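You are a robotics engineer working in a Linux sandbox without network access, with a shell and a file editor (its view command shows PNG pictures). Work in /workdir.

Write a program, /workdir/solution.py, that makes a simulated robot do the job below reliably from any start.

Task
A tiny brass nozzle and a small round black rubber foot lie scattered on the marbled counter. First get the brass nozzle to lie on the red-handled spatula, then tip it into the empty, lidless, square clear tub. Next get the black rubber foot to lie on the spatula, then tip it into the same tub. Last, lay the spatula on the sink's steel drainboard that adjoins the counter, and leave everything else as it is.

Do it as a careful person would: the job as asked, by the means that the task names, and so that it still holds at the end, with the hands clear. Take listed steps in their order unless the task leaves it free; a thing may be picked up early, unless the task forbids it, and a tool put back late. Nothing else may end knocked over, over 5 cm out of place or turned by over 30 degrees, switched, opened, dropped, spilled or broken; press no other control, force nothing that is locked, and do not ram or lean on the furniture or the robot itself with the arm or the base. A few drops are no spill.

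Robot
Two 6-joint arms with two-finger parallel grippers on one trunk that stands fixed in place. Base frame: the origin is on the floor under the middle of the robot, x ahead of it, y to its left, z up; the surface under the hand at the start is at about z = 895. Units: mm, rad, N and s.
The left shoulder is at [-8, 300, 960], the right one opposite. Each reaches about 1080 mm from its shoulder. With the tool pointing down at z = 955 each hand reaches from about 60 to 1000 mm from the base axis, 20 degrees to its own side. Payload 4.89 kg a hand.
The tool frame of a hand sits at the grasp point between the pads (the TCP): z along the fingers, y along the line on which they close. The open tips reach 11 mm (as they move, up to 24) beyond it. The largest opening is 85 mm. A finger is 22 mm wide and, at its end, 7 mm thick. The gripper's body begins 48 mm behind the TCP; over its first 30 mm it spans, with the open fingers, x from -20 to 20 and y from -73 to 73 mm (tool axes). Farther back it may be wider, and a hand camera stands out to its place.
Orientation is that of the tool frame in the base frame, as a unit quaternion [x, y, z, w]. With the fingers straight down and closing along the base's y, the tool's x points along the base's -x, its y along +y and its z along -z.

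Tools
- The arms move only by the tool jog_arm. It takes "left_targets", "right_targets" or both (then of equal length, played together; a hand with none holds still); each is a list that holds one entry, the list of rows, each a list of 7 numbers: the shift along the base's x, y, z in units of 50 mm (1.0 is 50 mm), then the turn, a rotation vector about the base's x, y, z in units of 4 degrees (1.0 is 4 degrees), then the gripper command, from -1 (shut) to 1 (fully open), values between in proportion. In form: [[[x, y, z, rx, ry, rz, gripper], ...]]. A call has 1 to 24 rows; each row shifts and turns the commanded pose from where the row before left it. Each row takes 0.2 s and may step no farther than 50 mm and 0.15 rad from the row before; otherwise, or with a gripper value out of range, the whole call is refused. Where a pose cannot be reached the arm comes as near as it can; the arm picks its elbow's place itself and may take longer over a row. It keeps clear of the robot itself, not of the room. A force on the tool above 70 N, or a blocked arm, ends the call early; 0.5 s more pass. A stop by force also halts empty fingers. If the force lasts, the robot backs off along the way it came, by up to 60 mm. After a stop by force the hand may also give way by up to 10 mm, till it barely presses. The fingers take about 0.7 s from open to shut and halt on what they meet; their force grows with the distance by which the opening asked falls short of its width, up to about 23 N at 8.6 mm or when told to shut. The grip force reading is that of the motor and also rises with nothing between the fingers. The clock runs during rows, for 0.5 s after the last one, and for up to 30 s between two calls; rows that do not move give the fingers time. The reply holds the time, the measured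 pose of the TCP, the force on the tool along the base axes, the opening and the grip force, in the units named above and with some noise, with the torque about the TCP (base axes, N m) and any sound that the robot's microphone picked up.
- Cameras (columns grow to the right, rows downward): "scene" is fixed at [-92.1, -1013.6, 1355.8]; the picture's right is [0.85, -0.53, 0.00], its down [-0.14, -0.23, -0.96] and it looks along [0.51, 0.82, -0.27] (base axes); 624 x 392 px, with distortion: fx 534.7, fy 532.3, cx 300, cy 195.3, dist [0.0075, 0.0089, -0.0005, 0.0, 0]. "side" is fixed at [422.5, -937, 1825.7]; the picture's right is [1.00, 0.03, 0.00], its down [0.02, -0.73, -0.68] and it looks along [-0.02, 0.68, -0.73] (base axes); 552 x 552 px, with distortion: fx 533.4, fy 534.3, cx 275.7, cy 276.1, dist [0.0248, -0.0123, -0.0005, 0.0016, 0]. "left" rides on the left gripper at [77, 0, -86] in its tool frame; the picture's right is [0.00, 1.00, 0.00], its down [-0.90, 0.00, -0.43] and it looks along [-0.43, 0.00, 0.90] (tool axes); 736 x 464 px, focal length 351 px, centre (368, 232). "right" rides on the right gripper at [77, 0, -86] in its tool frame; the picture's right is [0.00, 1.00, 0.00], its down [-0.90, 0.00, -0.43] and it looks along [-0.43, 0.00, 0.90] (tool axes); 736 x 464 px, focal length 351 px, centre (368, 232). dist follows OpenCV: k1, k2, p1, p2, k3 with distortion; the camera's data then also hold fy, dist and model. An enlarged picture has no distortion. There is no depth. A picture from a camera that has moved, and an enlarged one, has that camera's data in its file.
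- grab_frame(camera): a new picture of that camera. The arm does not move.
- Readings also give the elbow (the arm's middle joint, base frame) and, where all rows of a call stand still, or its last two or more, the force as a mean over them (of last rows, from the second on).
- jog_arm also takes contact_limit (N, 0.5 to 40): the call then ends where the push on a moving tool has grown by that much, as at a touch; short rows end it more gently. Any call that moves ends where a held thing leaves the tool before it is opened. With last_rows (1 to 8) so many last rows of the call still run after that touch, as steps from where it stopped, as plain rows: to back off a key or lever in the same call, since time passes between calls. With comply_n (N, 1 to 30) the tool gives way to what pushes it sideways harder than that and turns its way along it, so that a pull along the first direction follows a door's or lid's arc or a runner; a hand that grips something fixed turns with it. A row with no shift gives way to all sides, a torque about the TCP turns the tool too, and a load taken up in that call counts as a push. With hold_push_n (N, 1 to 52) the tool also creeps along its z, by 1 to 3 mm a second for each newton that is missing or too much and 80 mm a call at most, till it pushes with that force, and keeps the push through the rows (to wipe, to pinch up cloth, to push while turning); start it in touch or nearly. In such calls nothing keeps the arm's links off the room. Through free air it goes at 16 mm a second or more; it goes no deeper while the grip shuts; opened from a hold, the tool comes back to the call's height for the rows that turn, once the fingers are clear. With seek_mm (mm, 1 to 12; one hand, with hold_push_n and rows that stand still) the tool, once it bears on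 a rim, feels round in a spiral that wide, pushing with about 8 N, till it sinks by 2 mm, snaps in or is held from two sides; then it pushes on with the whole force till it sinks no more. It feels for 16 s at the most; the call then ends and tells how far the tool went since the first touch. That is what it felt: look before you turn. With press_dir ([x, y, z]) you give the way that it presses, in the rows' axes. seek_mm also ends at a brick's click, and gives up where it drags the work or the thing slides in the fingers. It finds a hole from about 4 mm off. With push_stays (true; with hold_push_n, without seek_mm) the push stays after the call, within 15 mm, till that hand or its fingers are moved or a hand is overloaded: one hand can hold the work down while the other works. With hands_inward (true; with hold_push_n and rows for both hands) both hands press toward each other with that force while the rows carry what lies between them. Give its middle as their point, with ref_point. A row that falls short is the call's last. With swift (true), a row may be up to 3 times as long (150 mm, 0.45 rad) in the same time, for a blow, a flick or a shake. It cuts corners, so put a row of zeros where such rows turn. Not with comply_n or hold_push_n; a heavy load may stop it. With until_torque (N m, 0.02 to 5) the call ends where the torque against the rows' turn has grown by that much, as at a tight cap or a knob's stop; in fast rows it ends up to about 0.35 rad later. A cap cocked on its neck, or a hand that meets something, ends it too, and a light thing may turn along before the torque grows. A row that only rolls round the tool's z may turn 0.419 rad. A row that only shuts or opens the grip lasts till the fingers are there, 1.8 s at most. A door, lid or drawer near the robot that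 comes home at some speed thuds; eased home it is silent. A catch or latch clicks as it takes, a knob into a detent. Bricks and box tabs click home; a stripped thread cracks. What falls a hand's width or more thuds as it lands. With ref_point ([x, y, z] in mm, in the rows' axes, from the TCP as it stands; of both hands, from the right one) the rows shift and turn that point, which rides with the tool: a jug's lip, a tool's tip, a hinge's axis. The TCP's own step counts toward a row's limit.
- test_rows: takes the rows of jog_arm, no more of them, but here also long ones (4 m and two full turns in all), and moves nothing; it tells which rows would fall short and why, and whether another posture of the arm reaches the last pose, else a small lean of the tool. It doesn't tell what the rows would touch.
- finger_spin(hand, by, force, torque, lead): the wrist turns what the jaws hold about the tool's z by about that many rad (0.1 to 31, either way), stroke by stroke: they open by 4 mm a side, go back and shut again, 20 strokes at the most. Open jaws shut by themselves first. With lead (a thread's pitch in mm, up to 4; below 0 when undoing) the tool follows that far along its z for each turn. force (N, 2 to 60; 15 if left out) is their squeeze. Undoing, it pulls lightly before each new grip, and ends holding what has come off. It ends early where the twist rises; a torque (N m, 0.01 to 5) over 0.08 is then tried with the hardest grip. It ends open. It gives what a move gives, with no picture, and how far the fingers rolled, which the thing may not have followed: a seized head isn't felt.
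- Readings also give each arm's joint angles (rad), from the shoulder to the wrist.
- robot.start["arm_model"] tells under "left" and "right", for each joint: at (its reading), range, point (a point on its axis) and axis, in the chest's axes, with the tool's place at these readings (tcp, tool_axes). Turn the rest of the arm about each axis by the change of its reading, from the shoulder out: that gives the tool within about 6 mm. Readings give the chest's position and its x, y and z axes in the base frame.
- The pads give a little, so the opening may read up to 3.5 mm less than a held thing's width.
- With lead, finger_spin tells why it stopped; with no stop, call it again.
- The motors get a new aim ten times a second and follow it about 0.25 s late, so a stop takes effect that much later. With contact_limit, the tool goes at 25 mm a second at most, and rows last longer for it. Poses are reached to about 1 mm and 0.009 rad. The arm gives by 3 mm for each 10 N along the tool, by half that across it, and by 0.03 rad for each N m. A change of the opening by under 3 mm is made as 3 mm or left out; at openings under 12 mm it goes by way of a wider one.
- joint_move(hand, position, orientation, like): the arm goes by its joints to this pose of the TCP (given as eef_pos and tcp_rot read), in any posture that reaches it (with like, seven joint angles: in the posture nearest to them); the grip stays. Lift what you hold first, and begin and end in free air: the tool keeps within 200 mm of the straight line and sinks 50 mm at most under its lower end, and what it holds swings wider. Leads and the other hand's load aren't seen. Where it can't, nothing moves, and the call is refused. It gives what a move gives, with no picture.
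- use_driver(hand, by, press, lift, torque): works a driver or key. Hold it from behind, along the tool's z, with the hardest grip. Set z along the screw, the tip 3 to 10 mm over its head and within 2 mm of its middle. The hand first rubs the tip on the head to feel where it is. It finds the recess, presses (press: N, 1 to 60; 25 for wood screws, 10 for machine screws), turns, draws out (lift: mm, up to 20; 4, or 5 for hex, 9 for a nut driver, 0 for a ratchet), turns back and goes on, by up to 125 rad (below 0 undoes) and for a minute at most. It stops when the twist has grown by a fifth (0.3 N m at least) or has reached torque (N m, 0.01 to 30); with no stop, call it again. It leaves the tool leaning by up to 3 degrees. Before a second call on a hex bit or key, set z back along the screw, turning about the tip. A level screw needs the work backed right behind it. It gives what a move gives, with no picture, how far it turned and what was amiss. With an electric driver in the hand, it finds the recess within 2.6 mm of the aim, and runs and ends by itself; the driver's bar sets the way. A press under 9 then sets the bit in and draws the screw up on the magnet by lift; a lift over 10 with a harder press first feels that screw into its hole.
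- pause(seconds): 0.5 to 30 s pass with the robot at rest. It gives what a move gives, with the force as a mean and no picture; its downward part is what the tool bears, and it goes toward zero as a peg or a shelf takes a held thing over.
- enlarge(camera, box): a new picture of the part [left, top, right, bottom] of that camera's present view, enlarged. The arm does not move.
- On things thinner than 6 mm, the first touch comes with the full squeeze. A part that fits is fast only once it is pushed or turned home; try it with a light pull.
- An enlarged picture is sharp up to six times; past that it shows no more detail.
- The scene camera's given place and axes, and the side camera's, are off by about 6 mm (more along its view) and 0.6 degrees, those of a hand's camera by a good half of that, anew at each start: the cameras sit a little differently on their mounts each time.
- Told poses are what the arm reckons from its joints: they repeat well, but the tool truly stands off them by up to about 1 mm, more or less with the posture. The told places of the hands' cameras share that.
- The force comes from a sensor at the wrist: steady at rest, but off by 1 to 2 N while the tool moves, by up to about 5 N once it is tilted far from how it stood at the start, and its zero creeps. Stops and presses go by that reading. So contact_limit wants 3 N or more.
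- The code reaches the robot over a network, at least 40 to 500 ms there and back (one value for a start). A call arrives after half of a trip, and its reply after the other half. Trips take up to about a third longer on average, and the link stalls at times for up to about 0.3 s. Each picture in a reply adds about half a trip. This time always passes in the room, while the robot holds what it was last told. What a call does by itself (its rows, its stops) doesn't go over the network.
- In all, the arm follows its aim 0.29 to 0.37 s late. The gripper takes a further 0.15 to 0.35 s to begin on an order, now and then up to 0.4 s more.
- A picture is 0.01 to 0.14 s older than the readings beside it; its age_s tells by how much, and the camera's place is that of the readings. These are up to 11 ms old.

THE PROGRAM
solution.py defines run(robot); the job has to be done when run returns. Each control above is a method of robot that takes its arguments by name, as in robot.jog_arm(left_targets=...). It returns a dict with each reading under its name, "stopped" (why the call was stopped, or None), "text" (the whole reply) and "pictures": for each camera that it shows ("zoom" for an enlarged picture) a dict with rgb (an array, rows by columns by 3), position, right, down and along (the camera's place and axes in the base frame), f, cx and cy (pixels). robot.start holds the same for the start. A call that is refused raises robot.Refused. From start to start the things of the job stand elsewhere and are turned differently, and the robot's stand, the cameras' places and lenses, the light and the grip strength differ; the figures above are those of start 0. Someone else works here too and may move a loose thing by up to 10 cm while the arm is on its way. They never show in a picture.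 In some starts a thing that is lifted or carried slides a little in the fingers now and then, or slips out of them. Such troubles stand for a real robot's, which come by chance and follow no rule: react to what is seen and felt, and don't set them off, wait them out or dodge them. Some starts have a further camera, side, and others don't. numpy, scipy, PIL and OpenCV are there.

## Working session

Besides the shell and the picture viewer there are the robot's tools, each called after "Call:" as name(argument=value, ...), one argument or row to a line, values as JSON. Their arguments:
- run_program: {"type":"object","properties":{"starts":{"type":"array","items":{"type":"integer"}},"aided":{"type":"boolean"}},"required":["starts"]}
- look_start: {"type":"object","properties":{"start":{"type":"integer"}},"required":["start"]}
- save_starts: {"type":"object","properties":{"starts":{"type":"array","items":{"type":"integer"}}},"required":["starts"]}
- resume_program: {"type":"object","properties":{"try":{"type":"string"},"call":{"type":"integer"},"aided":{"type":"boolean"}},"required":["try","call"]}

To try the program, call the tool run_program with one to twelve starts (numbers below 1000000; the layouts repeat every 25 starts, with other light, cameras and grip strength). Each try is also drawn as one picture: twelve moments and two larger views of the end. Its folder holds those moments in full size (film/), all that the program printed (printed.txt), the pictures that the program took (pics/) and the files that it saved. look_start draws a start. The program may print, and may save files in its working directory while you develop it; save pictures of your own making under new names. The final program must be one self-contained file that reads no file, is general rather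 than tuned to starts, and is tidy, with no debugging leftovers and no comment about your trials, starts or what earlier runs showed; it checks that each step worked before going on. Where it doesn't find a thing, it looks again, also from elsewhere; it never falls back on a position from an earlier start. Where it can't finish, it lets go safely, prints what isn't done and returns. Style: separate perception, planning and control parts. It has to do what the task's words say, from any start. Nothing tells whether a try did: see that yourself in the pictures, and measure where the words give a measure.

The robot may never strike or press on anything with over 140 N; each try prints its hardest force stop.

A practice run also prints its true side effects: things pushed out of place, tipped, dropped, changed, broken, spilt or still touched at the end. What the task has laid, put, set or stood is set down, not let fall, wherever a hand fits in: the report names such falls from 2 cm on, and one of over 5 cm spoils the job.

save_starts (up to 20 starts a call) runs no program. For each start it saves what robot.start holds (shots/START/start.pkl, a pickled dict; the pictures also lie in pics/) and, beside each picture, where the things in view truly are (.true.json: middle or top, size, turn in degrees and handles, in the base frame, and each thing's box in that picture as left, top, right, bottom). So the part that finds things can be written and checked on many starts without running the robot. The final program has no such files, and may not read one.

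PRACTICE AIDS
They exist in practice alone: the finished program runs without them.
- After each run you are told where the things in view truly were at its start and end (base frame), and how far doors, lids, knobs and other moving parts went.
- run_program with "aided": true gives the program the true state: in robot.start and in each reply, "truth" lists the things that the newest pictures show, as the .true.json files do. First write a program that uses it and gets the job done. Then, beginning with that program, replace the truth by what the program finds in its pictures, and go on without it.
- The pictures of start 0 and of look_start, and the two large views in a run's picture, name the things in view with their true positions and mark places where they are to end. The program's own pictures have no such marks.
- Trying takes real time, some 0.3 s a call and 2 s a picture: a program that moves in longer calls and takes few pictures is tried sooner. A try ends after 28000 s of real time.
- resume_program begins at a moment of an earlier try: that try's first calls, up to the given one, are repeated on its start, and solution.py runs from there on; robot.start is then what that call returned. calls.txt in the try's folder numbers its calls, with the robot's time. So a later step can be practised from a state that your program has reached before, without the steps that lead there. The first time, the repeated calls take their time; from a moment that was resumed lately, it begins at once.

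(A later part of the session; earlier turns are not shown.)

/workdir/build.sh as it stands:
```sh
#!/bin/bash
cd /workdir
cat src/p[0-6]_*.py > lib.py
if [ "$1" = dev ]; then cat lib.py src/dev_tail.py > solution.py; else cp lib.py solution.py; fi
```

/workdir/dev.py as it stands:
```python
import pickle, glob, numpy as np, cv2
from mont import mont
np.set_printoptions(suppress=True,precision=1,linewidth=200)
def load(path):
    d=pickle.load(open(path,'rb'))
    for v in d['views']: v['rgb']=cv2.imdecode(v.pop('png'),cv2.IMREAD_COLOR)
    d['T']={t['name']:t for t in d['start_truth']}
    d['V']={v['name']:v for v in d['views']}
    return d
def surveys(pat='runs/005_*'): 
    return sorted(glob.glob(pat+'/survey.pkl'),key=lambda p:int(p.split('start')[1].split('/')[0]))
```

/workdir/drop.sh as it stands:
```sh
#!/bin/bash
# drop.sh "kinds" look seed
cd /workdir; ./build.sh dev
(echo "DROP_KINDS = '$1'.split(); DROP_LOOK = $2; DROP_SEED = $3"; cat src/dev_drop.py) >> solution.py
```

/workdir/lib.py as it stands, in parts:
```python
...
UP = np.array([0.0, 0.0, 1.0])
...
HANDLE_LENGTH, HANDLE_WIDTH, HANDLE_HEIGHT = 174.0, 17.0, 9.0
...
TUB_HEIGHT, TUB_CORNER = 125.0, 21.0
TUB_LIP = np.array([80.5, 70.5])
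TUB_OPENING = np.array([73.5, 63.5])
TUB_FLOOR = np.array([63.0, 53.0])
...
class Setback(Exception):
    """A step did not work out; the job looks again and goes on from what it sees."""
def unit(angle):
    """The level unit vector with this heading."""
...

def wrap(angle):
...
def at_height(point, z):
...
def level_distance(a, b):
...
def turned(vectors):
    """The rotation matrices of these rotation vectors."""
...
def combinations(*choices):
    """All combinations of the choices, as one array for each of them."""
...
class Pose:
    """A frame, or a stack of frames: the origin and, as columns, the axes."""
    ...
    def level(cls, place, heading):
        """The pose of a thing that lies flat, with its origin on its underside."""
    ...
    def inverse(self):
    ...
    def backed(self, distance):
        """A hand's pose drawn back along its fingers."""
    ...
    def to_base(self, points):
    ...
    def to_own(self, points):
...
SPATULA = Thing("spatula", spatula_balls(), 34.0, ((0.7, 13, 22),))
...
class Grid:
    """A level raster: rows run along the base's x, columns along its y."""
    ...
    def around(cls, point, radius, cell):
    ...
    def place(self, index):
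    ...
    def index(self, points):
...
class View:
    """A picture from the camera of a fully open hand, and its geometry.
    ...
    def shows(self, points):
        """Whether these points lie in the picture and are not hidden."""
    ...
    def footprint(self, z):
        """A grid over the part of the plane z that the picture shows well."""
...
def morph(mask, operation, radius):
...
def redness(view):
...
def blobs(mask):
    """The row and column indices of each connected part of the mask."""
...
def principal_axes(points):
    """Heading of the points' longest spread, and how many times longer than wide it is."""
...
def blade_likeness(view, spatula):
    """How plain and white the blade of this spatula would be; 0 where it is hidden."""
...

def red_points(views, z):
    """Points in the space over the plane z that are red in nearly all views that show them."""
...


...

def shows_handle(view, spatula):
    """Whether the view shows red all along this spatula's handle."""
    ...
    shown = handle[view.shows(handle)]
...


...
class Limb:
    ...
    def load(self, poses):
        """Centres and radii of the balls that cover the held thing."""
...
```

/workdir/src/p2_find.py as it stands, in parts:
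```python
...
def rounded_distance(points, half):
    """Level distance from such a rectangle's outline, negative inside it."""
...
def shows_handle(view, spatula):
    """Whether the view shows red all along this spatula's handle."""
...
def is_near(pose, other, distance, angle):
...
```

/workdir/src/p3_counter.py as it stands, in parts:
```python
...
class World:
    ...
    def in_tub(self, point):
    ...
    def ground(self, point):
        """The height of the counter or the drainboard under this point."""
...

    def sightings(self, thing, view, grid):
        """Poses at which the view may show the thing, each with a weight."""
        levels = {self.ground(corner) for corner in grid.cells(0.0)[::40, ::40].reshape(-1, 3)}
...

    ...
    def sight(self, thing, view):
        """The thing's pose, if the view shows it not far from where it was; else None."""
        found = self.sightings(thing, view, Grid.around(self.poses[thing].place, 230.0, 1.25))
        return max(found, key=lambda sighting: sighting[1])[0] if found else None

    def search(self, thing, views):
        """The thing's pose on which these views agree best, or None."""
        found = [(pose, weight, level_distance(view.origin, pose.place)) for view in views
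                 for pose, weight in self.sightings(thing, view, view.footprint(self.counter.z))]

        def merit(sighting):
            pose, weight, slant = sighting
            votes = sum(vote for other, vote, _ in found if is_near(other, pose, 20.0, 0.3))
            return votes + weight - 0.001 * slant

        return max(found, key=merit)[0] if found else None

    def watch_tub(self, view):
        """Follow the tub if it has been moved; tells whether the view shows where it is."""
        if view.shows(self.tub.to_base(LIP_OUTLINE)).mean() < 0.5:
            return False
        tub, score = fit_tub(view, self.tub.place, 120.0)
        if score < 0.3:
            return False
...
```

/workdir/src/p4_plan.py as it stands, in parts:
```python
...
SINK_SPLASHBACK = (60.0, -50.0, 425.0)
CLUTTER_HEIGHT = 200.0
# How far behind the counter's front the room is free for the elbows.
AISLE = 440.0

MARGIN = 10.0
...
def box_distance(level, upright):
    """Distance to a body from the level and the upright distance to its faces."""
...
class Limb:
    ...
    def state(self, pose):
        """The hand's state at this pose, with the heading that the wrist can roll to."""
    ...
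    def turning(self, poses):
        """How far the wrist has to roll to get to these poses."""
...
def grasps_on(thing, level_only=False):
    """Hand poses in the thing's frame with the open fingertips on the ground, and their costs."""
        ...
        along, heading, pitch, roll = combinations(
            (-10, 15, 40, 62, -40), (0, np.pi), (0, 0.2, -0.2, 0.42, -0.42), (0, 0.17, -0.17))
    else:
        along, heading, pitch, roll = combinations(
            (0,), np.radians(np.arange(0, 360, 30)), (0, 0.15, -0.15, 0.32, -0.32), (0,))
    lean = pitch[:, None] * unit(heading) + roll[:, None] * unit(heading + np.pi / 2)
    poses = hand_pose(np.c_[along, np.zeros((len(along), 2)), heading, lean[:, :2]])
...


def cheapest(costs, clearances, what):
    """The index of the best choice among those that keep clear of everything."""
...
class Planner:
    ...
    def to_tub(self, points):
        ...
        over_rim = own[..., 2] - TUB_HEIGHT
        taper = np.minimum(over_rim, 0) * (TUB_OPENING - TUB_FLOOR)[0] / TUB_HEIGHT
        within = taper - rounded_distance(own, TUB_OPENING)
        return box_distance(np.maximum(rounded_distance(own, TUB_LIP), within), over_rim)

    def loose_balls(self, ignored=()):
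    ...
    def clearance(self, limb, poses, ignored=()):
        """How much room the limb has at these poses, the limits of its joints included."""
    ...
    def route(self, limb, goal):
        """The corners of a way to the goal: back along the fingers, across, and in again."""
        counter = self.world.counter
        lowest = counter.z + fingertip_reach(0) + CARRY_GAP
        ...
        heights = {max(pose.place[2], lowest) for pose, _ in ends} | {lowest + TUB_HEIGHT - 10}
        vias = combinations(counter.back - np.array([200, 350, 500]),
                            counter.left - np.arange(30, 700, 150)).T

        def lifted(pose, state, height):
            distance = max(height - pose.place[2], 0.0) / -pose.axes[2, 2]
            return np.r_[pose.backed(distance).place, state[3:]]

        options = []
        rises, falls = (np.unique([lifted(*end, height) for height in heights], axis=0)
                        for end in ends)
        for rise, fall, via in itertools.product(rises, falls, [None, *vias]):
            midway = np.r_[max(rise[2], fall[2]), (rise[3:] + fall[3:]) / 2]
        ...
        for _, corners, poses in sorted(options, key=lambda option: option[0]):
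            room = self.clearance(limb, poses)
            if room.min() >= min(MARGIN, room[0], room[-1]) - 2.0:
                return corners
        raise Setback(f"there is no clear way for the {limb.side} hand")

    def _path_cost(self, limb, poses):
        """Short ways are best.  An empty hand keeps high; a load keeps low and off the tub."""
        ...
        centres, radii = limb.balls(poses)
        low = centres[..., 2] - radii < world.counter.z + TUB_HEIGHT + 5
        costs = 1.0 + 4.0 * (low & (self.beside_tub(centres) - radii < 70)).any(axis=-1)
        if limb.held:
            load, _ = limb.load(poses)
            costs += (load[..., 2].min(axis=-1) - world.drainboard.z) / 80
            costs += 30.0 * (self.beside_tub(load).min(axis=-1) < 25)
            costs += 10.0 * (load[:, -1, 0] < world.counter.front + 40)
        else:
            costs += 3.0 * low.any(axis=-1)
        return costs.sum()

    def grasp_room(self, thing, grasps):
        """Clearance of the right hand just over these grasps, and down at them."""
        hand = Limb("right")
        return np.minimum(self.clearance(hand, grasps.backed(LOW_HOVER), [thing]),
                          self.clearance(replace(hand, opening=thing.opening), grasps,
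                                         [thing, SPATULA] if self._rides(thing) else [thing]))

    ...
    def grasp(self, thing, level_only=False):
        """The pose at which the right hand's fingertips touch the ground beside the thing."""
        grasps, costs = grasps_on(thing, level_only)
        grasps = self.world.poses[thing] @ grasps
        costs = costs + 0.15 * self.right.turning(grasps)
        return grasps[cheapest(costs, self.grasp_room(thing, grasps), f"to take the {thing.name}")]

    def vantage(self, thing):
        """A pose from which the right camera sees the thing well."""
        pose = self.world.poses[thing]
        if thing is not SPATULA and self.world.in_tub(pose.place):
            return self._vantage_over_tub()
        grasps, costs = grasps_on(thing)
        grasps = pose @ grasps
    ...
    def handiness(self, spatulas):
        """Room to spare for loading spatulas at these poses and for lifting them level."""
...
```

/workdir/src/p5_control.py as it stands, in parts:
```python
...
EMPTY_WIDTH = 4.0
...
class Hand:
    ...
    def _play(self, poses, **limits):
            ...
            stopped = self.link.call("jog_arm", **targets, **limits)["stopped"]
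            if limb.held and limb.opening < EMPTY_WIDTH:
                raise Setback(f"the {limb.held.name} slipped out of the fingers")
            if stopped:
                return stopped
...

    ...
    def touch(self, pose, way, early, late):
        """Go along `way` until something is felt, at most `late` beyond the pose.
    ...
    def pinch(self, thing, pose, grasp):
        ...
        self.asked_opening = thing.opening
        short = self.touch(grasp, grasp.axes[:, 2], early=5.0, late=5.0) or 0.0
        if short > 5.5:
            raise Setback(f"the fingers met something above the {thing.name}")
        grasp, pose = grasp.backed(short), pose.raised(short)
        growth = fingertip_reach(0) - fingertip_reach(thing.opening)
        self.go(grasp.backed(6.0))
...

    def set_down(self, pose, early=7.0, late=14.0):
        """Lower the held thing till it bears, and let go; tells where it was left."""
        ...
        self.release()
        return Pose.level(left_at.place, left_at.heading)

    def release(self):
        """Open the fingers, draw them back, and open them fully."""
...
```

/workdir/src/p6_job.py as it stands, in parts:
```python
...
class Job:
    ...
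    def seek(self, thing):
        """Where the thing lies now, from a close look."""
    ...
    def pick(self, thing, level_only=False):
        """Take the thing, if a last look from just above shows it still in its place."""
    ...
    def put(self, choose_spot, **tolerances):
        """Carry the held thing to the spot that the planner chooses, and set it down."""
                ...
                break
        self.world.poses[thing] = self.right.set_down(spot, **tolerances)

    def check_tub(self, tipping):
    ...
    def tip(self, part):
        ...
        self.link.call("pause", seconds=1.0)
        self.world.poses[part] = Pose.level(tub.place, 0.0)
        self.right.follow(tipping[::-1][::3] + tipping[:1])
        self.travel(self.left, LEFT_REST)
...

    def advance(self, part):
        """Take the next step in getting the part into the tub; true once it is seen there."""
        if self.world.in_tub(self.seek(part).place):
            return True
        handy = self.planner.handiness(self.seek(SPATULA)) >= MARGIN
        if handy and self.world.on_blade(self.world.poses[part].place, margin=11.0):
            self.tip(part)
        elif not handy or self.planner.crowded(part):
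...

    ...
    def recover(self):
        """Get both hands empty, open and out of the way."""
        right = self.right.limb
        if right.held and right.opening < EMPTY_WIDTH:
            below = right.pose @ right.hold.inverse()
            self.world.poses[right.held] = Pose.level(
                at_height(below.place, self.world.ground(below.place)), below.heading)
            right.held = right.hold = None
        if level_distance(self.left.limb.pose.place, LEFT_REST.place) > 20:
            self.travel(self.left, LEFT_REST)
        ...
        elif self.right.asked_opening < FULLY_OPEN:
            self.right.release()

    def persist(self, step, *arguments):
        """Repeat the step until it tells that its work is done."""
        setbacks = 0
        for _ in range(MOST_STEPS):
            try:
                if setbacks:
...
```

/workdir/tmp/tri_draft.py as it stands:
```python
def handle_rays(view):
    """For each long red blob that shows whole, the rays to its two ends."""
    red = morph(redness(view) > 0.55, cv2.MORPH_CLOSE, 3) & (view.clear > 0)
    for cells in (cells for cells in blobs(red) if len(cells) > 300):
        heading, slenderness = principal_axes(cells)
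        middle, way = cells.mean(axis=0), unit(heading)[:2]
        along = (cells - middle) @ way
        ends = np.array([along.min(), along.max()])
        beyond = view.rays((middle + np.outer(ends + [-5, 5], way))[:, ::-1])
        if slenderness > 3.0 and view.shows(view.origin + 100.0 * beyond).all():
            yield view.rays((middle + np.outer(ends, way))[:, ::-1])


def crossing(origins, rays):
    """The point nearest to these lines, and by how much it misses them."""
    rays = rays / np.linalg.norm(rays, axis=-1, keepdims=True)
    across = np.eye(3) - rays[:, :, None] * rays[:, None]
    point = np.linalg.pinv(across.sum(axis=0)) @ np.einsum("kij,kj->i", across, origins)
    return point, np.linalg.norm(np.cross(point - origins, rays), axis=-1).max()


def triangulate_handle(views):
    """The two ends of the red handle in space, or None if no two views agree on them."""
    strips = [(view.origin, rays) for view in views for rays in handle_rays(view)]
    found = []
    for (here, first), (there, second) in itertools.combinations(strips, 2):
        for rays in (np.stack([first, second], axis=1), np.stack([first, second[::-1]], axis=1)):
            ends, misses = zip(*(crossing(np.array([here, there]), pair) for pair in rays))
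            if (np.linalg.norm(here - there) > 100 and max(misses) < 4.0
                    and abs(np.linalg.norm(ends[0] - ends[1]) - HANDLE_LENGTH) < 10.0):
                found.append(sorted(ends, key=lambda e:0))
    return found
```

View /workdir/tmp/a.png

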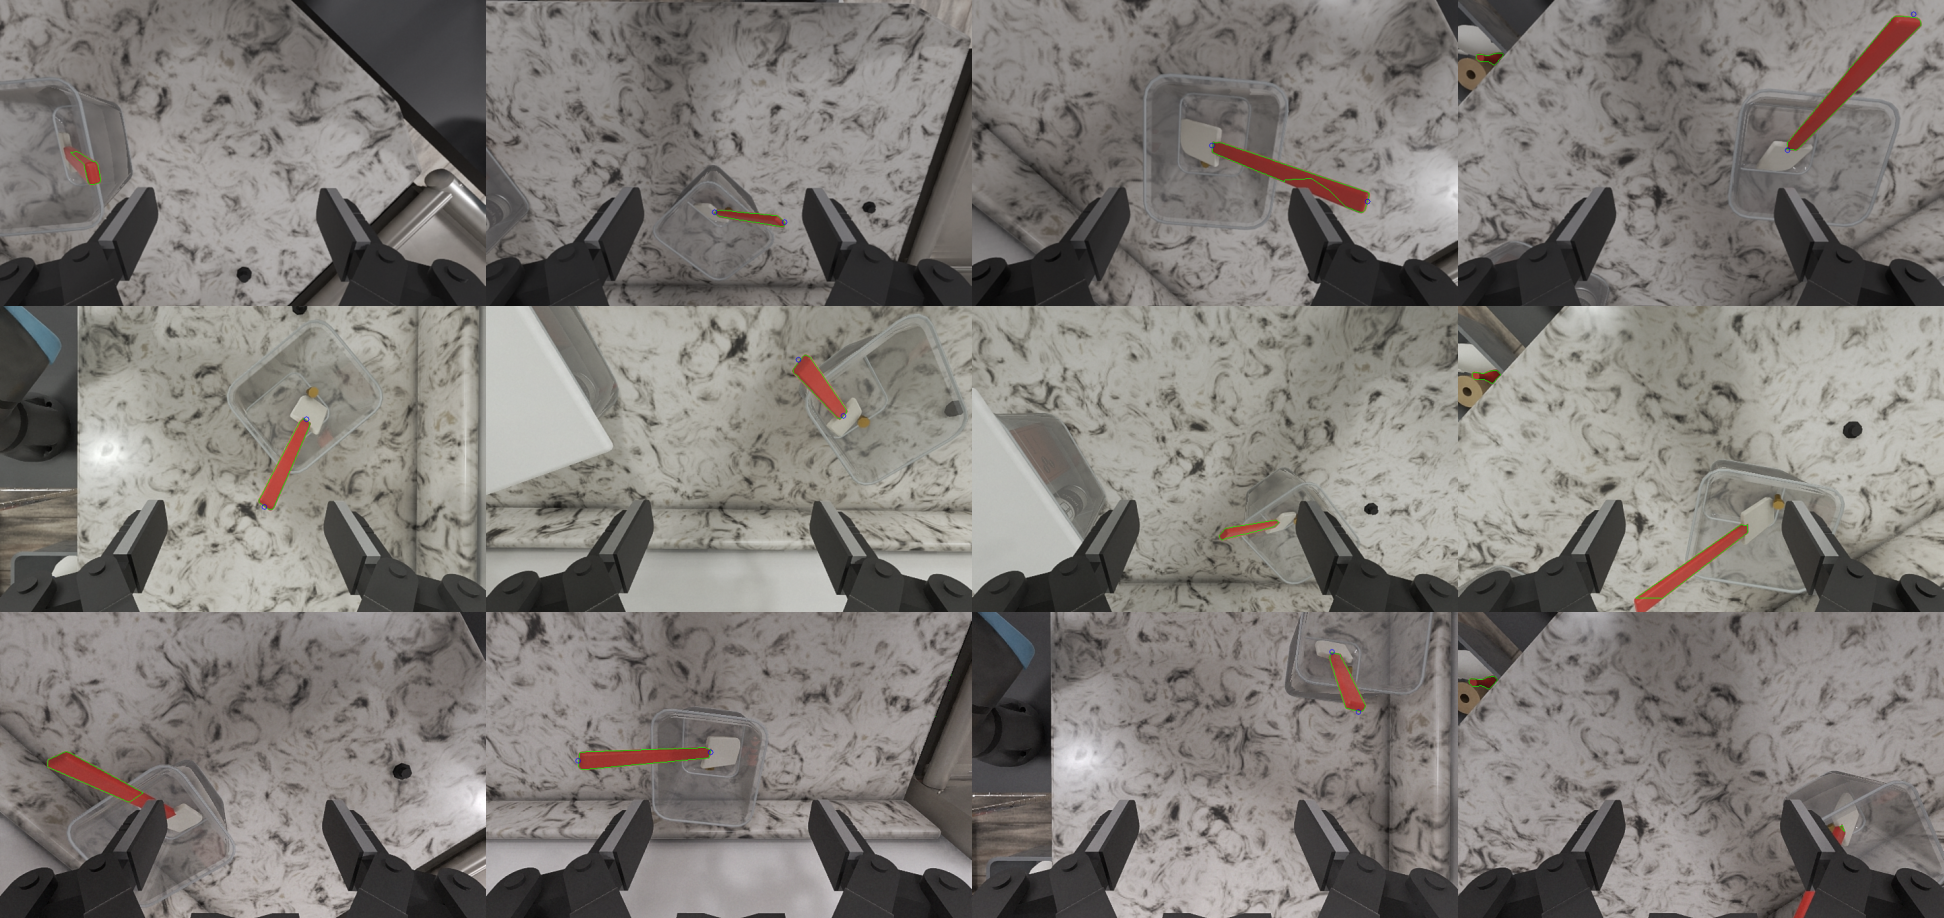

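```bash
cd /workdir; python3 - <<'EOF'
p='src/p2_find.py'; s=open(p).read()
a=s.index('def red_points'); b=s.index('def shows_handle')
new='''def handle_rays(view):
    """For each long red blob that shows whole, the rays to its two ends."""
    red = morph(redness(view) > 0.55, cv2.MORPH_CLOSE, 3) & (view.clear > 0)
    for cells in (cells for cells in blobs(red) if len(cells) > 300):
        heading, slenderness = principal_axes(cells)
        middle, way = cells.mean(axis=0), unit(heading)[:2]
        ends = np.percentile((cells - middle) @ way, [1, 99])
        beyond = view.rays((middle + np.outer(ends + [-10, 10], way))[:, ::-1])
        if slenderness > 3.0 and view.shows(view.origin + 100.0 * beyond).all():
            rays = view.rays((middle + np.outer(ends, way))[:, ::-1])
            yield rays / np.linalg.norm(rays, axis=-1, keepdims=True)


def crossing(here, first, there, second):
    """Where two rays come nearest to each other, and how far apart they pass."""
    ranges = np.linalg.lstsq(np.c_[first, -second], there - here, rcond=None)[0]
    points = np.array([here + ranges[0] * first, there + ranges[1] * second])
    return points.mean(axis=0), np.linalg.norm(points[0] - points[1])


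def triangulate_handle(views):
    """The handle's two ends in space, from the pair of views that fixes them best; or None."""
    strips = [(view.origin, rays) for view in views for rays in handle_rays(view)]
    fits = [(None, 25.0)]
    for (here, first), (there, second) in itertools.combinations(strips, 2):
        for matched in (second, second[::-1]):
            ends, misses = zip(*(crossing(here, a, there, b) for a, b in zip(first, matched)))
            excess = np.linalg.norm(ends[0] - ends[1]) - HANDLE_LENGTH
            parallax = np.linalg.norm(np.cross(first, matched), axis=-1).min()
            fits.append((ends, (2.0 + max(misses) + abs(excess)) / max(parallax, 0.01)))
    return min(fits, key=lambda fit: fit[1])[0]


def spatula_between(butt, neck):
    """The spatula's pose with its handle running from the one point to the other."""
    way = (neck - butt) / np.linalg.norm(neck - butt)
    return (Pose.level((butt + neck) / 2, np.arctan2(way[1], way[0]))
            @ Pose(np.zeros(3), turned([0.0, -np.arcsin(way[2]), 0.0]))
            @ Pose(-HANDLE_HEIGHT / 2 * UP, np.eye(3)))


'''
open(p,'w').write(s[:a]+new+s[b:])
EOF
cat > t_tri.py <<'EOF'
import sys,time
from dev import *
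from lib import *
def report(views,S):
    e=triangulate_handle(views)
    if e is None: return '-'
    o=[spatula_between(*e),spatula_between(*e[::-1])]
    o.sort(key=lambda p:abs(wrap(p.heading-np.radians(S[3])))); p=o[0]
    return f"{(p.to_own(S[:3])-[38.5,0,4.5]).round().astype(int)} {np.degrees(wrap(p.heading-np.radians(S[3]))):.0f}/{-np.degrees(np.arcsin(p.axes[2,0]))-S[4]:.0f} L{np.linalg.norm(e[0]-e[1]):.0f} {[round(sum(blade_likeness(v,q) for v in views),1) for q in o]}"
for path in surveys(sys.argv[1]):
    d=load(path); vs=[v for v in d['views'] if v['hand']=='right']
    if len(sys.argv)>2:
        mount=vs[10]['mount']; views=[View(v,'right',v['tcp'][1],mount) for v in vs[:9]]
        print(path.split('/')[1],sum(len(list(handle_rays(v))) for v in views),report(views,vs[8]['truth']['S'])); continue
    k=len(vs)
    while k>0 and vs[k-1]['tcp'][0][2]>1140 and len(vs)-k<7: k-=1
    vs=vs[k:]
    if len(vs)<3: continue
    S=vs[-1]['truth']['S']
    views=[View(v,'right',v['tcp'][1],v['mount']) for v in vs]
    out=[report(views[:n],S) for n in range(2,len(views)+1)]
    print(path.split('/')[1],S[4],[len(list(handle_rays(v))) for v in views],out.count('-'),*[x for x in out if x!='-'][:1],'..',out[-1])
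EOF
./build.sh dev; python3 t_tri.py 'runs/013_*'; python3 t_tri.py 'runs/012_*' s;  python3 t_tri.py 'runs/009_*' s; python3 t_tri.py 'runs/008_*' s
```

```text
013_start0 0.0 [1, 1, 0, 0, 0, 1, 0] 0 [-1  1  1] -0/-1 L173 [2.6, -2.8] .. [-1  1  0] -0/-0 L172 [6.0, -6.2]
013_start1 44.0 [1, 1, 0, 0, 0, 0, 0] 0 [ 2  2 -1] -1/-1 L177 [1.4, -3.7] .. [ 2  2 -1] -1/-1 L177 [4.1, -5.7]
013_start6 0.0 [1, 0, 1, 1, 1, 0, 1] 1 [-1  0  0] 0/-0 L174 [2.7, -3.3] .. [-1  1 -1] -0/-1 L174 [7.0, -6.4]
013_start9 49.0 [0, 0, 1, 1, 1, 0, 0] 2 [0 0 1] -1/-1 L178 [2.6, -2.8] .. [0 0 1] -1/-1 L178 [4.2, -2.8]
013_start10 0.0 [1, 1, 1, 1, 0, 1, 0] 0 [-1  0 -3] 0/-1 L173 [2.7, -2.7] .. [-2  0 -3] 0/0 L173 [8.8, -6.8]
013_start14 0.0 [1, 0, 0, 1, 0, 0, 0] 2 [ 0 -2  5] 0/3 L176 [4.0, -6.5] .. [ 0 -2  5] 0/3 L176 [5.5, -13.0]
013_start15 43.0 [1, 1, 1, 1, 0, 0, 0] 0 [ 0  1 -1] 1/-5 L174 [1.3, -3.6] .. [-1  1 -1] 0/-6 L173 [2.7, -6.3]
013_start17 48.0 [0, 1, 1, 0, 1, 0, 0] 1 [ 2 -1 -2] 4/-2 L171 [1.1, -3.5] .. [ 2 -1 -1] 4/-1 L174 [0.3, -5.0]
013_start20 0.0 [1, 1, 1, 1, 1, 1, 0] 1 [ 0  0 -4] 0/-2 L174 [1.4, -5.9] .. [-1  0 -4] 0/-0 L174 [3.8, -12.7]
013_start23 0.0 [0, 1, 1, 1, 0, 0, 0] 1 [ 0  0 -5] 0/-0 L172 [1.9, -3.8] .. [ 0 -1 -5] 0/-0 L172 [2.5, -8.7]
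012_start13 2 -
012_start14 3 [ 2  0 -5] 0/-1 L174 [3.2, -8.3]
012_start18 4 [-1  0 -1] 0/-0 L174 [7.6, -5.0]
012_start21 3 [-1  1 -1] 0/-0 L174 [6.3, -5.9]
012_start22 4 [ 0  1 -1] -0/-1 L175 [4.2, -7.9]
012_start23 2 [ 0  0 -5] 1/-1 L172 [3.1, -4.9]
012_start24 2 -
012_start27 5 [-1  0 -4] -0/-0 L174 [4.0, -2.9]
012_start33 4 [-2  0 -4] 0/-1 L174 [4.7, -6.6]
012_start37 4 [0 1 0] 0/0 L173 [7.2, -9.5]
012_start38 1 -
012_start54 4 [ 0  1 -5] 0/-0 L173 [5.7, -5.7]
009_start6 1 -
009_start7 3 [-1  0 -3] 0/1 L174 [3.6, -4.6]
009_start8 4 [-2  0 -3] 0/-1 L175 [4.3, -7.0]
009_start11 4 [ 1 -1 -1] -0/-0 L173 [3.4, -6.9]
009_start13 2 -
009_start14 3 [ 2  0 -5] 0/-1 L173 [3.0, -8.2]
009_start15 4 [0 2 1] -0/0 L174 [9.0, -5.0]
009_start16 3 [ 0  0 -1] -1/1 L174 [8.0, -11.6]
009_start17 4 [-1  1 -4] -0/-1 L174 [2.6, -10.8]
009_start18 4 [-1  0 -2] 0/-1 L173 [7.9, -5.0]
009_start19 2 [ 1 -1 -6] 0/0 L174 [2.9, -4.7]
009_start20 3 [ 0  0 -2] -0/0 L174 [4.4, -1.6]
008_start2 4 [0 0 1] -0/-0 L174 [3.3, -4.6]
008_start3 3 [0 1 0] -0/-0 L174 [4.9, -3.6]
008_start4 4 [ 0  1 -4] 0/-0 L174 [5.5, -5.6]
008_start5 2 [ 0  0 -4] 0/-0 L174 [4.2, -3.6]
008_start6 1 -
008_start7 3 [-1  0 -2] 0/1 L174 [3.6, -4.7]
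008_start8 4 [-2  0 -3] 0/-1 L175 [4.4, -7.1]
008_start9 3 [ 0  0 -2] -0/-0 L173 [7.6, -3.8]
008_start10 3 [ 0 -1 -5] -0/-1 L173 [4.7, -6.7]
008_start11 4 [ 0 -1 -1] -0/-0 L173 [3.2, -7.0]
008_start12 4 [ 1 -1 -1] -0/-0 L174 [5.0, -9.3]
008_start13 2 -
```

```bash
cd /workdir; grep -h -i "left the tool" runs/0{08,09,12,13}_*/log.txt | cut -c1-260 | head -30; echo; grep -h -i -B2 -A6 "left the tool" runs/013_start5/log.txt | cut -c1-230 | head -30
```

```text
  #112 253.1 jog_ r24 [ 431.3 -413.3  954.1] [94  0  0] w0.0 F[0.8, -0.4, -0.1] M[0.06, 0.09, -0.01] stopped in row 9 (right hand): the held thing left the tool; the commanded pose is now the measured one | S[ 471 -391  899  105    0] 
  #143 301.3 jog_ r24 [541.8 -50.3 952.4] [-107    0    0] w0.0 F[0.9, -0.6, 1.1] M[0.09, 0.11, 0.0] stopped in row 11 (right hand): the held thing left the tool; the commanded pose is now the measured one | S[ 523 -130  899 -117    0] 
  #103 212.6 jog_ r12 [ 594.6 -250.9 1071.5] [-107    0    0] w0.0 F[0.8, -0.1, -0.3] M[0.02, 0.1, 0.01] stopped in row 4 (right hand): the held thing left the tool; the commanded pose is now the measured one | S[ 615 -313  899 -128    0] F[ 617 -454  910   16
  #49 93.7 jog_ r11 [548.3 -20.5 959.4] [118   0  -1] w0.0 F[-0.4, 0.0, 0.2] M[-0.02, -0.04, 0.0] stopped in row 5 (right hand): the held thing left the tool; the commanded pose is now the measured one | N[ 540   -1  906 -171    0] 
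  #78 141.2 jog_ r24 [ 625.8 -241.5 1043.3] [35  0  0] w0.0 F[-0.2, -0.9, -0.1] M[0.12, -0.04, -0.02] stopped in row 14 (right hand): the held thing left the tool; the commanded pose is now the measured one | N[ 748 -120  903  140  103] S[ 631 -241  899   45  
  #129 233.4 jog_ r24 [ 582.6 -252.5  961. ] [87  0  0] w0.0 F[-0.6, -0.6, 0.0] M[0.09, -0.09, -0.02] stopped in row 4 (right hand): the held thing left the tool; the commanded pose is now the measured one | N[ 584 -109  911  138  103] S[ 582 -209  899   90   
  #148 265.4 jog_ r24 [ 593.9 -245.9  986.5] [70  0  0] w0.0 F[-0.7, -0.4, 0.0] M[0.06, -0.1, -0.03] stopped in row 7 (right hand): the held thing left the tool; the commanded pose is now the measured one | N[666 -79 903 -97 103] S[ 586 -212  899   83    0] 
  #64 130.5 jog_ r24 [ 419.1 -219.2  959.6] [148   0   0] w0.0 F[0.0, 0.0, -0.4] M[-0.02, 0.01, 0.0] stopped in row 4 (right hand): the held thing left the tool; the commanded pose is now the measured one | N[ 301 -143  914  142    0] S[ 376 -187  899  150    
  #49 99.0 jog_ r17 [ 407.3 -254.9  973.6] [-24   0   0] w0.0 F[-0.6, 0.1, -0.2] M[-0.04, -0.06, 0.01] stopped in row 15 (right hand): the held thing left the tool; the commanded pose is now the measured one | N[ 369 -253  903  101  103] 
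  #51 95.0 jog_ r17 [ 335.1 -162.4  965.5] [-9  0  0] w0.0 F[0.4, 0.1, -0.1] M[-0.02, 0.06, 0.0] stopped in row 7 (right hand): the held thing left the tool; the commanded pose is now the measured one | N[ 343 -102  906  -48    0] 
  #129 246.0 jog_ r24 [ 393.3 -213.6  955.2] [3 0 0] w0.0 F[0.2, 0.1, 0.9] M[-0.02, 0.02, -0.01] stopped in row 7 (right hand): the held thing left the tool; the commanded pose is now the measured one | S[ 424 -272  899   -2    0] 
  #97 192.8 jog_ r19 [ 383.8 -289.4  966.7] [-105    0    0] w0.0 F[-0.5, -0.3, -0.3] M[0.06, -0.07, -0.01] stopped in row 19 (right hand): the held thing left the tool; the commanded pose is now the measured one | F[ 365 -268  910 -150    0] 
  #37 73.9 jog_ r24 [ 623.6 -289.3  938.7] [-90   0   0] w0.0 F[0.5, -0.7, -0.6] M[0.08, 0.07, 0.02] stopped in row 8 (right hand): the held thing left the tool; the commanded pose is now the measured one | S[ 623 -238  899   89    0] 
  #96 193.5 jog_ r14 [ 582.7 -193.2 1002.2] [-120    0    0] w0.0 F[-0.3, 0.2, -0.2] M[-0.03, -0.03, -0.01] stopped in row 4 (right hand): the held thing left the tool; the commanded pose is now the measured one | S[ 559 -233  899 -119    0] 
  #57 115.9 jog_ l16 [ 542.   280.2 1176. ] [-76  -1  30] w85.2 F[1.6, 0.1, -1.9] M[-0.13, 0.2, -0.13] stopped in row 3 (right hand): the held thing left the tool; the commanded pose is now the measured one |  
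 recover SETBACK stopped in row 3 (right hand): the held thing left the tool; the commanded pose is now the measured one
 tip SETBACK stopped in row 3 (right hand): the held thing left the tool; the commanded pose is now the measured one

  #56 114.7 jog_ r1 [ 520.9 -317.5 1099.1] [-60  14 -24] w0.0 F[-1.4, -1.4, -1.3] M[0.19, -0.17, -0.1]  | N[ 613 -399  907   52  103] S[ 567 -402  998  -68   49] 
recover
  #57 115.9 jog_ l16 [ 542.   280.2 1176. ] [-76  -1  30] w85.2 F[1.6, 0.1, -1.9] M[-0.13, 0.2, -0.13] stopped in row 3 (right hand): the held thing left the tool; the commanded pose is now the measured one |  
 recover SETBACK stopped in row 3 (right hand): the held thing left the tool; the commanded pose is now the measured one
 tip SETBACK stopped in row 3 (right hand): the held thing left the tool; the commanded pose is now the measured one
recover
  #58 119.6 jog_ l14 [ 379.4  519.4 1300.7] [0 0 0] w85.2 F[0.6, -0.5, -0.7] M[0.08, 0.08, 0.0]  |  
  #59 121.2 jog_ r1 [ 520.9 -317.4 1099.1] [-60  14 -24] w40.0 F[-1.1, -1.6, -0.3] M[0.14, -0.18, -0.08]  |  
  #60 122.3 jog_ r1 [ 528.2 -330.3 1126.9] [-60  14 -24] w40.0 F[-0.8, -1.6, -1.0] M[0.18, -0.11, -0.07]  |  
  #61 124.1 jog_ r1 [ 528.3 -330.2 1127.1] [-60  14 -24] w85.2 F[-0.6, -1.7, -1.0] M[0.19, -0.09, -0.05]  |  
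seek brass nozzle
```

```bash
cd /workdir; cat slips.py; python3 slips.py 'runs/012_*' | cut -c1-220 | head -70
```

```text
import glob,re,sys
for f in sorted(glob.glob(sys.argv[1]+'/log.txt')):
    L=open(f).read().splitlines(); t0=None; out=[]; ctx=''
    for i,l in enumerate(L):
        m=re.match(r'\s+#(\d+) (\S+) (\w+) ([rl])(\d+) \[([^\]]*)\] \[([^\]]*)\] w(\S+)',l)
        if re.match(r'(put|tip|check_tub|pick)',l): ctx=l.strip()
        if m and m[4]=='r' and m[3]=='jog_':
            w=float(m[8])
            if 'left the tool' in l: out.append(f"SLIP#{m[1]} +{float(m[2])-t0:.1f}s at[{' '.join(m[6].split())}] in '{ctx}'")
            if w>31: t0=None
            elif t0 is None and w>4: t0=float(m[2])
        if l.startswith(' note_slope') and 'True' in l: out.append('slope %.1f'%(float(l.split()[1])*57.3))
        if 'SETBACK' in l and 'slipped' not in l and (not out or out[-1]!=l.split('SETBACK')[1][:50]): out.append(l.split('SETBACK')[1][:50])
    tilts=sorted({int(x.split()[-1]) for l in L for x in re.findall(r'S\[([^\]]*)\]',l) if 1<int(x.split()[-1])<25})
    if out or tilts: print(f.split('/')[1],*out[:8],'tilts',tilts,sep='; ')
012_start13; SLIP#51 +2.1s at[335.1 -162.4 965.5] in 'put blade_spot'; tilts; [2, 3, 5]
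012_start18; tilts; [3]
012_start21;  the rubber foot is not where it was; SLIP#129 +2.9s at[393.3 -213.6 955.2] in 'put drainboard_spot'; tilts; []
012_start24; SLIP#97 +4.8s at[383.8 -289.4 966.7] in 'put blade_spot'; tilts; [2, 4, 6]
012_start33; SLIP#37 +7.8s at[623.6 -289.3 938.7] in 'put free_spot'; tilts; [2, 3, 6]
012_start37;  the brass nozzle is not where it was; tilts; [3, 4, 5]
012_start38;  the brass nozzle is not where it was; tilts; []
012_start54; SLIP#96 +1.9s at[582.7 -193.2 1002.2] in 'pick spatula'; tilts; []
```

```bash
cd /workdir; cp -r src tmp/src_before_prop; python3 - <<'EOF'
def edit(p, *pairs):
    s=open(p).read()
    for a,b in pairs:
        assert s.count(a)==1,(p,a,s.count(a))
        s=s.replace(a,b)
    open(p,'w').write(s)

edit('src/p3_counter.py',
('''    def sightings(self, thing, view, grid):
''','''    def is_propped(self, spatula):
        """Whether the spatula at this pose leans or lies on something, such as the tub."""
        ends = spatula.to_base([[-HANDLE_LENGTH / 2, 0, 0], [HANDLE_LENGTH / 2, 0, 0]])
        return max(end[2] - self.ground(end) for end in ends) > 12.0

    def sightings(self, thing, view, grid):
'''),
('''        """The thing's pose, if the view shows it not far from where it was; else None."""
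        found = self.sightings(thing, view, Grid.around(self.poses[thing].place, 230.0, 1.25))
''','''        """The thing's pose, if the view shows it not far from where it was; else None."""
        known = self.poses[thing]
        if thing is SPATULA and self.is_propped(known):
            return known if shows_handle(view, known) else None
        found = self.sightings(thing, view, Grid.around(known.place, 230.0, 1.25))
'''),
('''        """The thing's pose on which these views agree best, or None."""
        found = [(pose, weight, level_distance(view.origin, pose.place)) for view in views
                 for pose, weight in self.sightings(thing, view, view.footprint(self.counter.z))]

        def merit(sighting):
            pose, weight, slant = sighting
            votes = sum(vote for other, vote, _ in found if is_near(other, pose, 20.0, 0.3))
            return votes + weight - 0.001 * slant

        return max(found, key=merit)[0] if found else None
''','''        """The thing's pose on which these views agree best, or None.

        The spatula need not lie flat, so one view alone doesn't tell its pose.
        """
        spatula = triangulate_spatula(views) if thing is SPATULA else None
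        if spatula is not None and self.is_propped(spatula):
            return spatula
        found = [(pose, weight, level_distance(view.origin, pose.place)) for view in views
                 for pose, weight in self.sightings(thing, view, view.footprint(self.counter.z))]

        def votes(pose):
            return [weight for other, weight, _ in found if is_near(other, pose, 20.0, 0.3)]

        merits = [(pose, sum(votes(pose)) + weight - 0.001 * slant) for pose, weight, slant in found
                  if thing is not SPATULA or len(votes(pose)) > 1]
        return max(merits, key=lambda merit: merit[1])[0] if merits else None
'''))

edit('src/p2_find.py',
('''def triangulate_handle(views):
    """The handle's two ends in space, from the pair of views that fixes them best; or None."""
''','''def spatula_between(butt, neck):
    """The spatula's pose with its handle running from the one point to the other."""
    way = (neck - butt) / np.linalg.norm(neck - butt)
    return (Pose.level((butt + neck) / 2, np.arctan2(way[1], way[0]))
            @ Pose(np.zeros(3), turned([0.0, -np.arcsin(way[2]), 0.0]))
            @ Pose(-HANDLE_HEIGHT / 2 * UP, np.eye(3)))


def triangulate_spatula(views):
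    """The spatula at any height and slope, from the two views that fix it best; or None."""
'''),
('''    return min(fits, key=lambda fit: fit[1])[0]


def spatula_between(butt, neck):
    """The spatula's pose with its handle running from the one point to the other."""
    way = (neck - butt) / np.linalg.norm(neck - butt)
    return (Pose.level((butt + neck) / 2, np.arctan2(way[1], way[0]))
            @ Pose(np.zeros(3), turned([0.0, -np.arcsin(way[2]), 0.0]))
            @ Pose(-HANDLE_HEIGHT / 2 * UP, np.eye(3)))
''','''    ends = min(fits, key=lambda fit: fit[1])[0]
    if ends is None:
        return None
    return max(spatula_between(*ends), spatula_between(*ends[::-1]),
               key=lambda spatula: sum(blade_likeness(view, spatula) for view in views))
'''))

edit('src/p4_plan.py',
('''            (-10, 15, 40, 62, -40), (0, np.pi), (0, 0.2, -0.2, 0.42, -0.42), (0, 0.17, -0.17))
''','''            (-10, 15, 40, 62, -40, -65), (0, np.pi), (0, 0.2, -0.2, 0.42, -0.42), (0, 0.17, -0.17))
'''),
('''            (0,), np.radians(np.arange(0, 360, 30)), (0, 0.15, -0.15, 0.32, -0.32), (0,))
''','''            (0,), np.radians(np.arange(0, 360, 30)), (0, 0.15, -0.15, 0.32, -0.32, -0.6), (0,))
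'''),
('''        taper = np.minimum(over_rim, 0) * (TUB_OPENING - TUB_FLOOR)[0] / TUB_HEIGHT
        within = taper - rounded_distance(own, TUB_OPENING)
        return box_distance(np.maximum(rounded_distance(own, TUB_LIP), within), over_rim)
''','''        taper = np.minimum(over_rim, 0) * (TUB_OPENING - TUB_FLOOR)[0] / TUB_HEIGHT
        within = taper - rounded_distance(own, TUB_OPENING)
        return box_distance(np.maximum(rounded_distance(own, TUB_LIP) - taper, within), over_rim)
'''),
('''        """The corners of a way to the goal: back along the fingers, across, and in again."""
''','''        """The corners of a way to the goal: up, across, and down again."""
'''),
('''        vias = combinations(counter.back - np.array([200, 350, 500]),
                            counter.left - np.arange(30, 700, 150)).T

        def lifted(pose, state, height):
            distance = max(height - pose.place[2], 0.0) / -pose.axes[2, 2]
            return np.r_[pose.backed(distance).place, state[3:]]

        options = []
        rises, falls = (np.unique([lifted(*end, height) for height in heights], axis=0)
                        for end in ends)
''','''        if limb.held:
            hang = limb.pose.place[2] - limb.load(limb.pose)[0][:, 2].min()
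            heights.add(counter.z + TUB_HEIGHT + hang + 2.5 * MARGIN)
        vias = combinations(counter.back - np.array([200, 350, 500]),
                            counter.left - np.arange(30, 700, 150)).T

        def lifts(pose, state):
            ways = (-pose.axes[:, 2], UP) if limb.held else (-pose.axes[:, 2],)
            places = [pose.place + max(height - pose.place[2], 0.0) / way[2] * way
                      for height in heights for way in ways]
            return [np.r_[place, state[3:]] for place in np.unique(np.round(places, 1), axis=0)]

        options = []
        rises, falls = (lifts(*end) for end in ends)
'''),
('''            room = self.clearance(limb, poses)
            if room.min() >= min(MARGIN, room[0], room[-1]) - 2.0:
                return corners
''','''            room = self.clearance(limb, poses)
            gain = 0.5 * np.arange(len(room))
            wanted = np.minimum(MARGIN, np.minimum(room[0] + gain, room[-1] + gain[::-1]))
            if (room >= wanted - 2.0).all():
                return corners
'''),
('''        low = centres[..., 2] - radii < world.counter.z + TUB_HEIGHT + 5
''','''        lost = world.poses[SPATULA] is None and not limb.held
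        low = centres[..., 2] - radii < world.counter.z + (PROPPED_HEIGHT if lost else TUB_HEIGHT + 5)
'''),
('''CLUTTER_HEIGHT = 200.0
''','''CLUTTER_HEIGHT = 200.0
# How high the spatula's handle reaches when it stands in the tub.
PROPPED_HEIGHT = 220.0
'''),
('''        """The pose at which the right hand's fingertips touch the ground beside the thing."""
        grasps, costs = grasps_on(thing, level_only)
        grasps = self.world.poses[thing] @ grasps
        costs = costs + 0.15 * self.right.turning(grasps)
        return grasps[cheapest(costs, self.grasp_room(thing, grasps), f"to take the {thing.name}")]
''','''        """The pose at which the right hand's fingertips touch the ground beside the thing.

        If the thing lies right against something, the fingers may brush that.
        """
        grasps, costs = grasps_on(thing, level_only)
        grasps = self.world.poses[thing] @ grasps
        costs = costs + 0.15 * self.right.turning(grasps)
        room = self.grasp_room(thing, grasps)
        if room.max() < MARGIN:
            room += min(MARGIN + 1.0 - room.max(), 2 * MARGIN)
        return grasps[cheapest(costs, room, f"to take the {thing.name}")]
'''))

edit('src/p5_control.py',
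('''            if limb.held and limb.opening < EMPTY_WIDTH:
                raise Setback(f"the {limb.held.name} slipped out of the fingers")
''','''            if "left the tool" in (stopped or "") or (limb.held and limb.opening < EMPTY_WIDTH):
                raise Setback("something slipped out of the fingers")
'''),
('''        short = self.touch(grasp, grasp.axes[:, 2], early=5.0, late=5.0) or 0.0
        if short > 5.5:
''','''        short = self.touch(grasp, grasp.axes[:, 2], early=5.0, late=5.0)
        if short is None:
            short = -4.0
        elif short > 5.5:
'''))

edit('src/p6_job.py',
('''        if self.world.in_tub(self.seek(part).place):
            return True
        handy = self.planner.handiness(self.seek(SPATULA)) >= MARGIN
''','''        if self.world.in_tub(self.seek(part).place):
            return True
        spatula = self.seek(SPATULA)
        handy = self.planner.handiness(spatula) >= MARGIN and not self.world.is_propped(spatula)
'''),
('''        """Get both hands empty, open and out of the way."""
        right = self.right.limb
        if right.held and right.opening < EMPTY_WIDTH:
            below = right.pose @ right.hold.inverse()
            self.world.poses[right.held] = Pose.level(
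                at_height(below.place, self.world.ground(below.place)), below.heading)
            right.held = right.hold = None
''','''        """Get both hands empty and open, and the spatula lying flat."""
        right, world = self.right.limb, self.world
        if right.held and right.opening < EMPTY_WIDTH:
            if right.held is not SPATULA:
                below = at_height(right.pose.place, world.ground(right.pose.place))
                world.poses[right.held] = Pose.level(below, 0.0)
            right.held = right.hold = None
'''),
('''            self.right.release()

''','''            self.right.release()
        if world.poses[SPATULA] is None or world.is_propped(world.poses[SPATULA]):
            if world.is_propped(self.seek(SPATULA)):
                self.pick(SPATULA)
                self.put(self.planner.free_spot)

'''))
EOF
./build.sh dev; time python3 t_plan.py | cut -c1-200
```

```text
0 tip h-60 end[ 27. -47.] z[149. 129. 108.  85.] L[ 569. -110. 1153.] tip h-60 end[ 27. -47.] z[149. 129. 108.  85.] L[ 569. -110. 1153.] board[540. 315.]20 5.5
1 tip h60 end[27. 47.] z[149. 129. 111.  85.] L[ 465. -180. 1155.] tip h60 end[27. 47.] z[149. 129. 111.  85.] L[ 465. -180. 1155.] board[540. 267.]160 5.6
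2 tip h-90 end[ -0. -54.] z[149. 132. 120.  85.] L[ 369. -180. 1153.] lean(rubber f [-6. -6.]) tip h-75 end[ 14. -53.] z[149. 132. 120.  85.] L[ 369. -180. 1203.] board[542. 302.]0 5.3
3 stage[ 586. -240.]-60 tip h-75 end[ 14. -53.] z[149. 129. 111.  85.] L[ 569. -180. 1203.] tip h-75 end[ 14. -53.] z[149. 129. 111.  85.] L[ 569. -180. 1203.] board[540. 315.]20 5.3
4 tip h-90 end[ -0. -54.] z[149. 129. 114.  85.] L[ 369. -180. 1153.] tip h-90 end[ -0. -54.] z[149. 129. 114.  85.] L[ 369. -180. 1153.] board[542. 302.]0 5.1
5 tip h-60 end[ 27. -47.] z[149. 132. 120.  85.] L[ 569.  240. 1153.] tip h-60 end[ 27. -47.] z[149. 132. 120.  85.] L[ 569.  240. 1153.] board[509. 351.]40 4.6
6 tip h-45 end[ 14. -53.] z[149. 137. 127.  99.] L[ 569.  170. 1153.] tip h-45 end[ 14. -53.] z[149. 137. 127.  99.] L[ 569.  170. 1153.] board[542. 302.]0 5.5
7 stage[ 506. -320.]-150 tip h-135 end[-38. -38.] z[149. 132. 114.  85.] L[ 369.   30. 1153.] tip h-135 end[-38. -38.] z[149. 132. 114.  85.] L[ 369.   30. 1153.] board[542. 302.]0 5.7
8 stage[ 586. -280.]90 tip h-60 end[ 27. -47.] z[149. 132. 114.  85.] L[ 569. -110. 1153.] tip h-60 end[ 27. -47.] z[149. 132. 114.  85.] L[ 569. -110. 1153.] board[540. 315.]20 5.5
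9 tip h-45 end[ 38. -38.] z[149. 132. 120.  85.] L[ 569. -110. 1203.] tip h-60 end[ 27. -47.] z[149. 132. 120.  85.] L[ 569.  380. 1153.] board[542. 302.]0 4.2
10 tip h60 end[ 0. 54.] z[146. 140. 133. 111.] L[ 465.  -40. 1205.] lean(rubber f [-5.  7.]) tip h60 end[ 0. 54.] z[146. 140. 133. 111.] L[ 465.  -40. 1205.] board[540. 267.]160 6.2
11 stage[ 386. -248.]120 tip h15 end[14. 53.] z[149. 144. 142. 134.] L[ 565.  -40. 1205.] lean(rubber f [-9. -1.]) tip h15 end[14. 53.] z[149. 144. 142. 134.] L[ 565.  -40. 1205.] board[542. 254.]-0 7
12 tip h45 end[14. 53.] z[149. 137. 127.  96.] L[ 569.  -40. 1203.] lean(rubber f [-8.  3.]) tip h45 end[14. 53.] z[149. 137. 127.  96.] L[ 569.  -40. 1203.] board[439. 388.]80 6.0
13 lean(spatula [11.  3.]) stage[ 346. -240.]-30 tip h15 end[38. 38.] z[146. 137. 130. 108.] L[ 569.  170. 1203.] lean(rubber f [-9.  1.]) tip h60 end[27. 47.] z[149. 132. 120.  85.] L[ 469.  -40. 120
14 tip h-90 end[ -0. -54.] z[149. 132. 120.  85.] L[ 369. -180. 1153.] tip h-90 end[ -0. -54.] z[149. 132. 120.  85.] L[ 369. -180. 1153.] board[542. 302.]0 3.6
15 tip h-45 end[ 38. -38.] z[149. 129. 105.  85.] L[ 569. -180. 1153.] tip h-45 end[ 38. -38.] z[149. 129. 105.  85.] L[ 569. -180. 1153.] board[509. 351.]40 5.6
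16 stage[386.  -0.]-120 tip h-90 end[ -0. -54.] z[149. 129. 114.  85.] L[ 369.  310. 1153.] lean(rubber f [-6.  6.]) tip h-105 end[-14. -53.] z[149. 129. 108.  85.] L[ 369.  -40. 1153.] board[542. 302
17 tip h60 end[ 0. 54.] z[146. 137. 130. 105.] L[ 565.  -40. 1205.] tip h60 end[ 0. 54.] z[146. 137. 130. 105.] L[ 565.  -40. 1205.] board[540. 267.]160 5.8
18 tip h45 end[-14.  53.] z[149. 138. 127. 116.] L[ 567.  240. 1203.] tip h30 end[ 0. 54.] z[149. 138. 130. 122.] L[ 667.  240. 1203.] board[516. 353.]20 5.1
19 stage[346.   0.]-30 tip h-60 end[ 27. -47.] z[149. 132. 114.  85.] L[ 569.  240. 1153.] tip h-60 end[ 27. -47.] z[149. 132. 114.  85.] L[ 569.  240. 1153.] board[540. 315.]20 5.5
20 stage[626. -48.]180 tip h-60 end[ -0. -54.] z[146. 137. 130. 108.] L[ 365. -180. 1155.] tip h-45 end[ 14. -53.] z[149. 137. 127. 102.] L[ 565.  380. 1155.] board[542. 254.]0 5.8
21 tip h-60 end[ 27. -47.] z[149. 129. 117.  85.] L[ 569.   30. 1153.] tip h-60 end[ 27. -47.] z[149. 129. 117.  85.] L[ 569.   30. 1153.] board[509. 351.]40 5.0
22 stage[ 546. -120.]60 tip h-45 end[ 14. -53.] z[149. 134. 124.  93.] L[ 569.  380. 1153.] lean(rubber f [-4. 18.]) tip h-45 end[ 14. -53.] z[149. 134. 124.  93.] L[ 569.  380. 1153.] board[542. 302.
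23 tip h-45 end[ 38. -38.] z[149. 132. 120.  85.] L[ 569. -110. 1153.] lean(rubber f [-8. -2.]) tip h-45 end[ 38. -38.] z[149. 132. 120.  85.] L[ 569. -110. 1153.] board[509. 351.]40 5.7
24 lean(spatula [-10. -22.]) stage[426. -40.]-90 tip h-75 end[ 14. -53.] z[149. 129. 108.  85.] L[ 469.  100. 1203.] tip h-60 end[ 27. -47.] z[149. 129. 117.  85.] L[ 569.  380. 1153.] board[542. 302.
real	2m22.946s
user	2m13.530s
sys	0m8.404s
```

```bash
cd /workdir; cat > ed.py <<'EOF'
def edit(p, *pairs):
    s=open(p).read()
    for a,b in pairs:
        assert s.count(a)==1,(p,a,s.count(a))
        s=s.replace(a,b)
    open(p,'w').write(s)
EOF
python3 - <<'EOF'
from ed import edit
edit('src/p5_control.py',
('''        return Pose.level(left_at.place, left_at.heading)
''','''        return left_at
'''))
edit('src/p3_counter.py',
('''    def is_propped(self, spatula):
''','''    def expect(self, thing, pose):
        """Take the thing to lie flat under this pose, until it is seen."""
        self.poses[thing] = Pose.level(at_height(pose.place, self.ground(pose.place)), pose.heading)

    def is_propped(self, spatula):
'''))
edit('src/p6_job.py',
('''        self.world.poses[thing] = self.right.set_down(spot, **tolerances)
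''','''        self.world.expect(thing, self.right.set_down(spot, **tolerances))
'''),
('''        self.world.poses[part] = Pose.level(tub.place, 0.0)
''','''        self.world.expect(part, tub)
'''),
('''                below = at_height(right.pose.place, world.ground(right.pose.place))
                world.poses[right.held] = Pose.level(below, 0.0)
''','''                world.expect(right.held, right.pose @ right.hold.inverse())
'''),
('''        if world.poses[SPATULA] is None or world.is_propped(world.poses[SPATULA]):
''','''        if world.poses[SPATULA] is None or world.is_propped(world.poses[SPATULA]):
            world.poses[SPATULA] = None
'''))
EOF
./drop.sh "approach mid rim" False 0; python3 -c "import solution"
```

```text
(no output)
```

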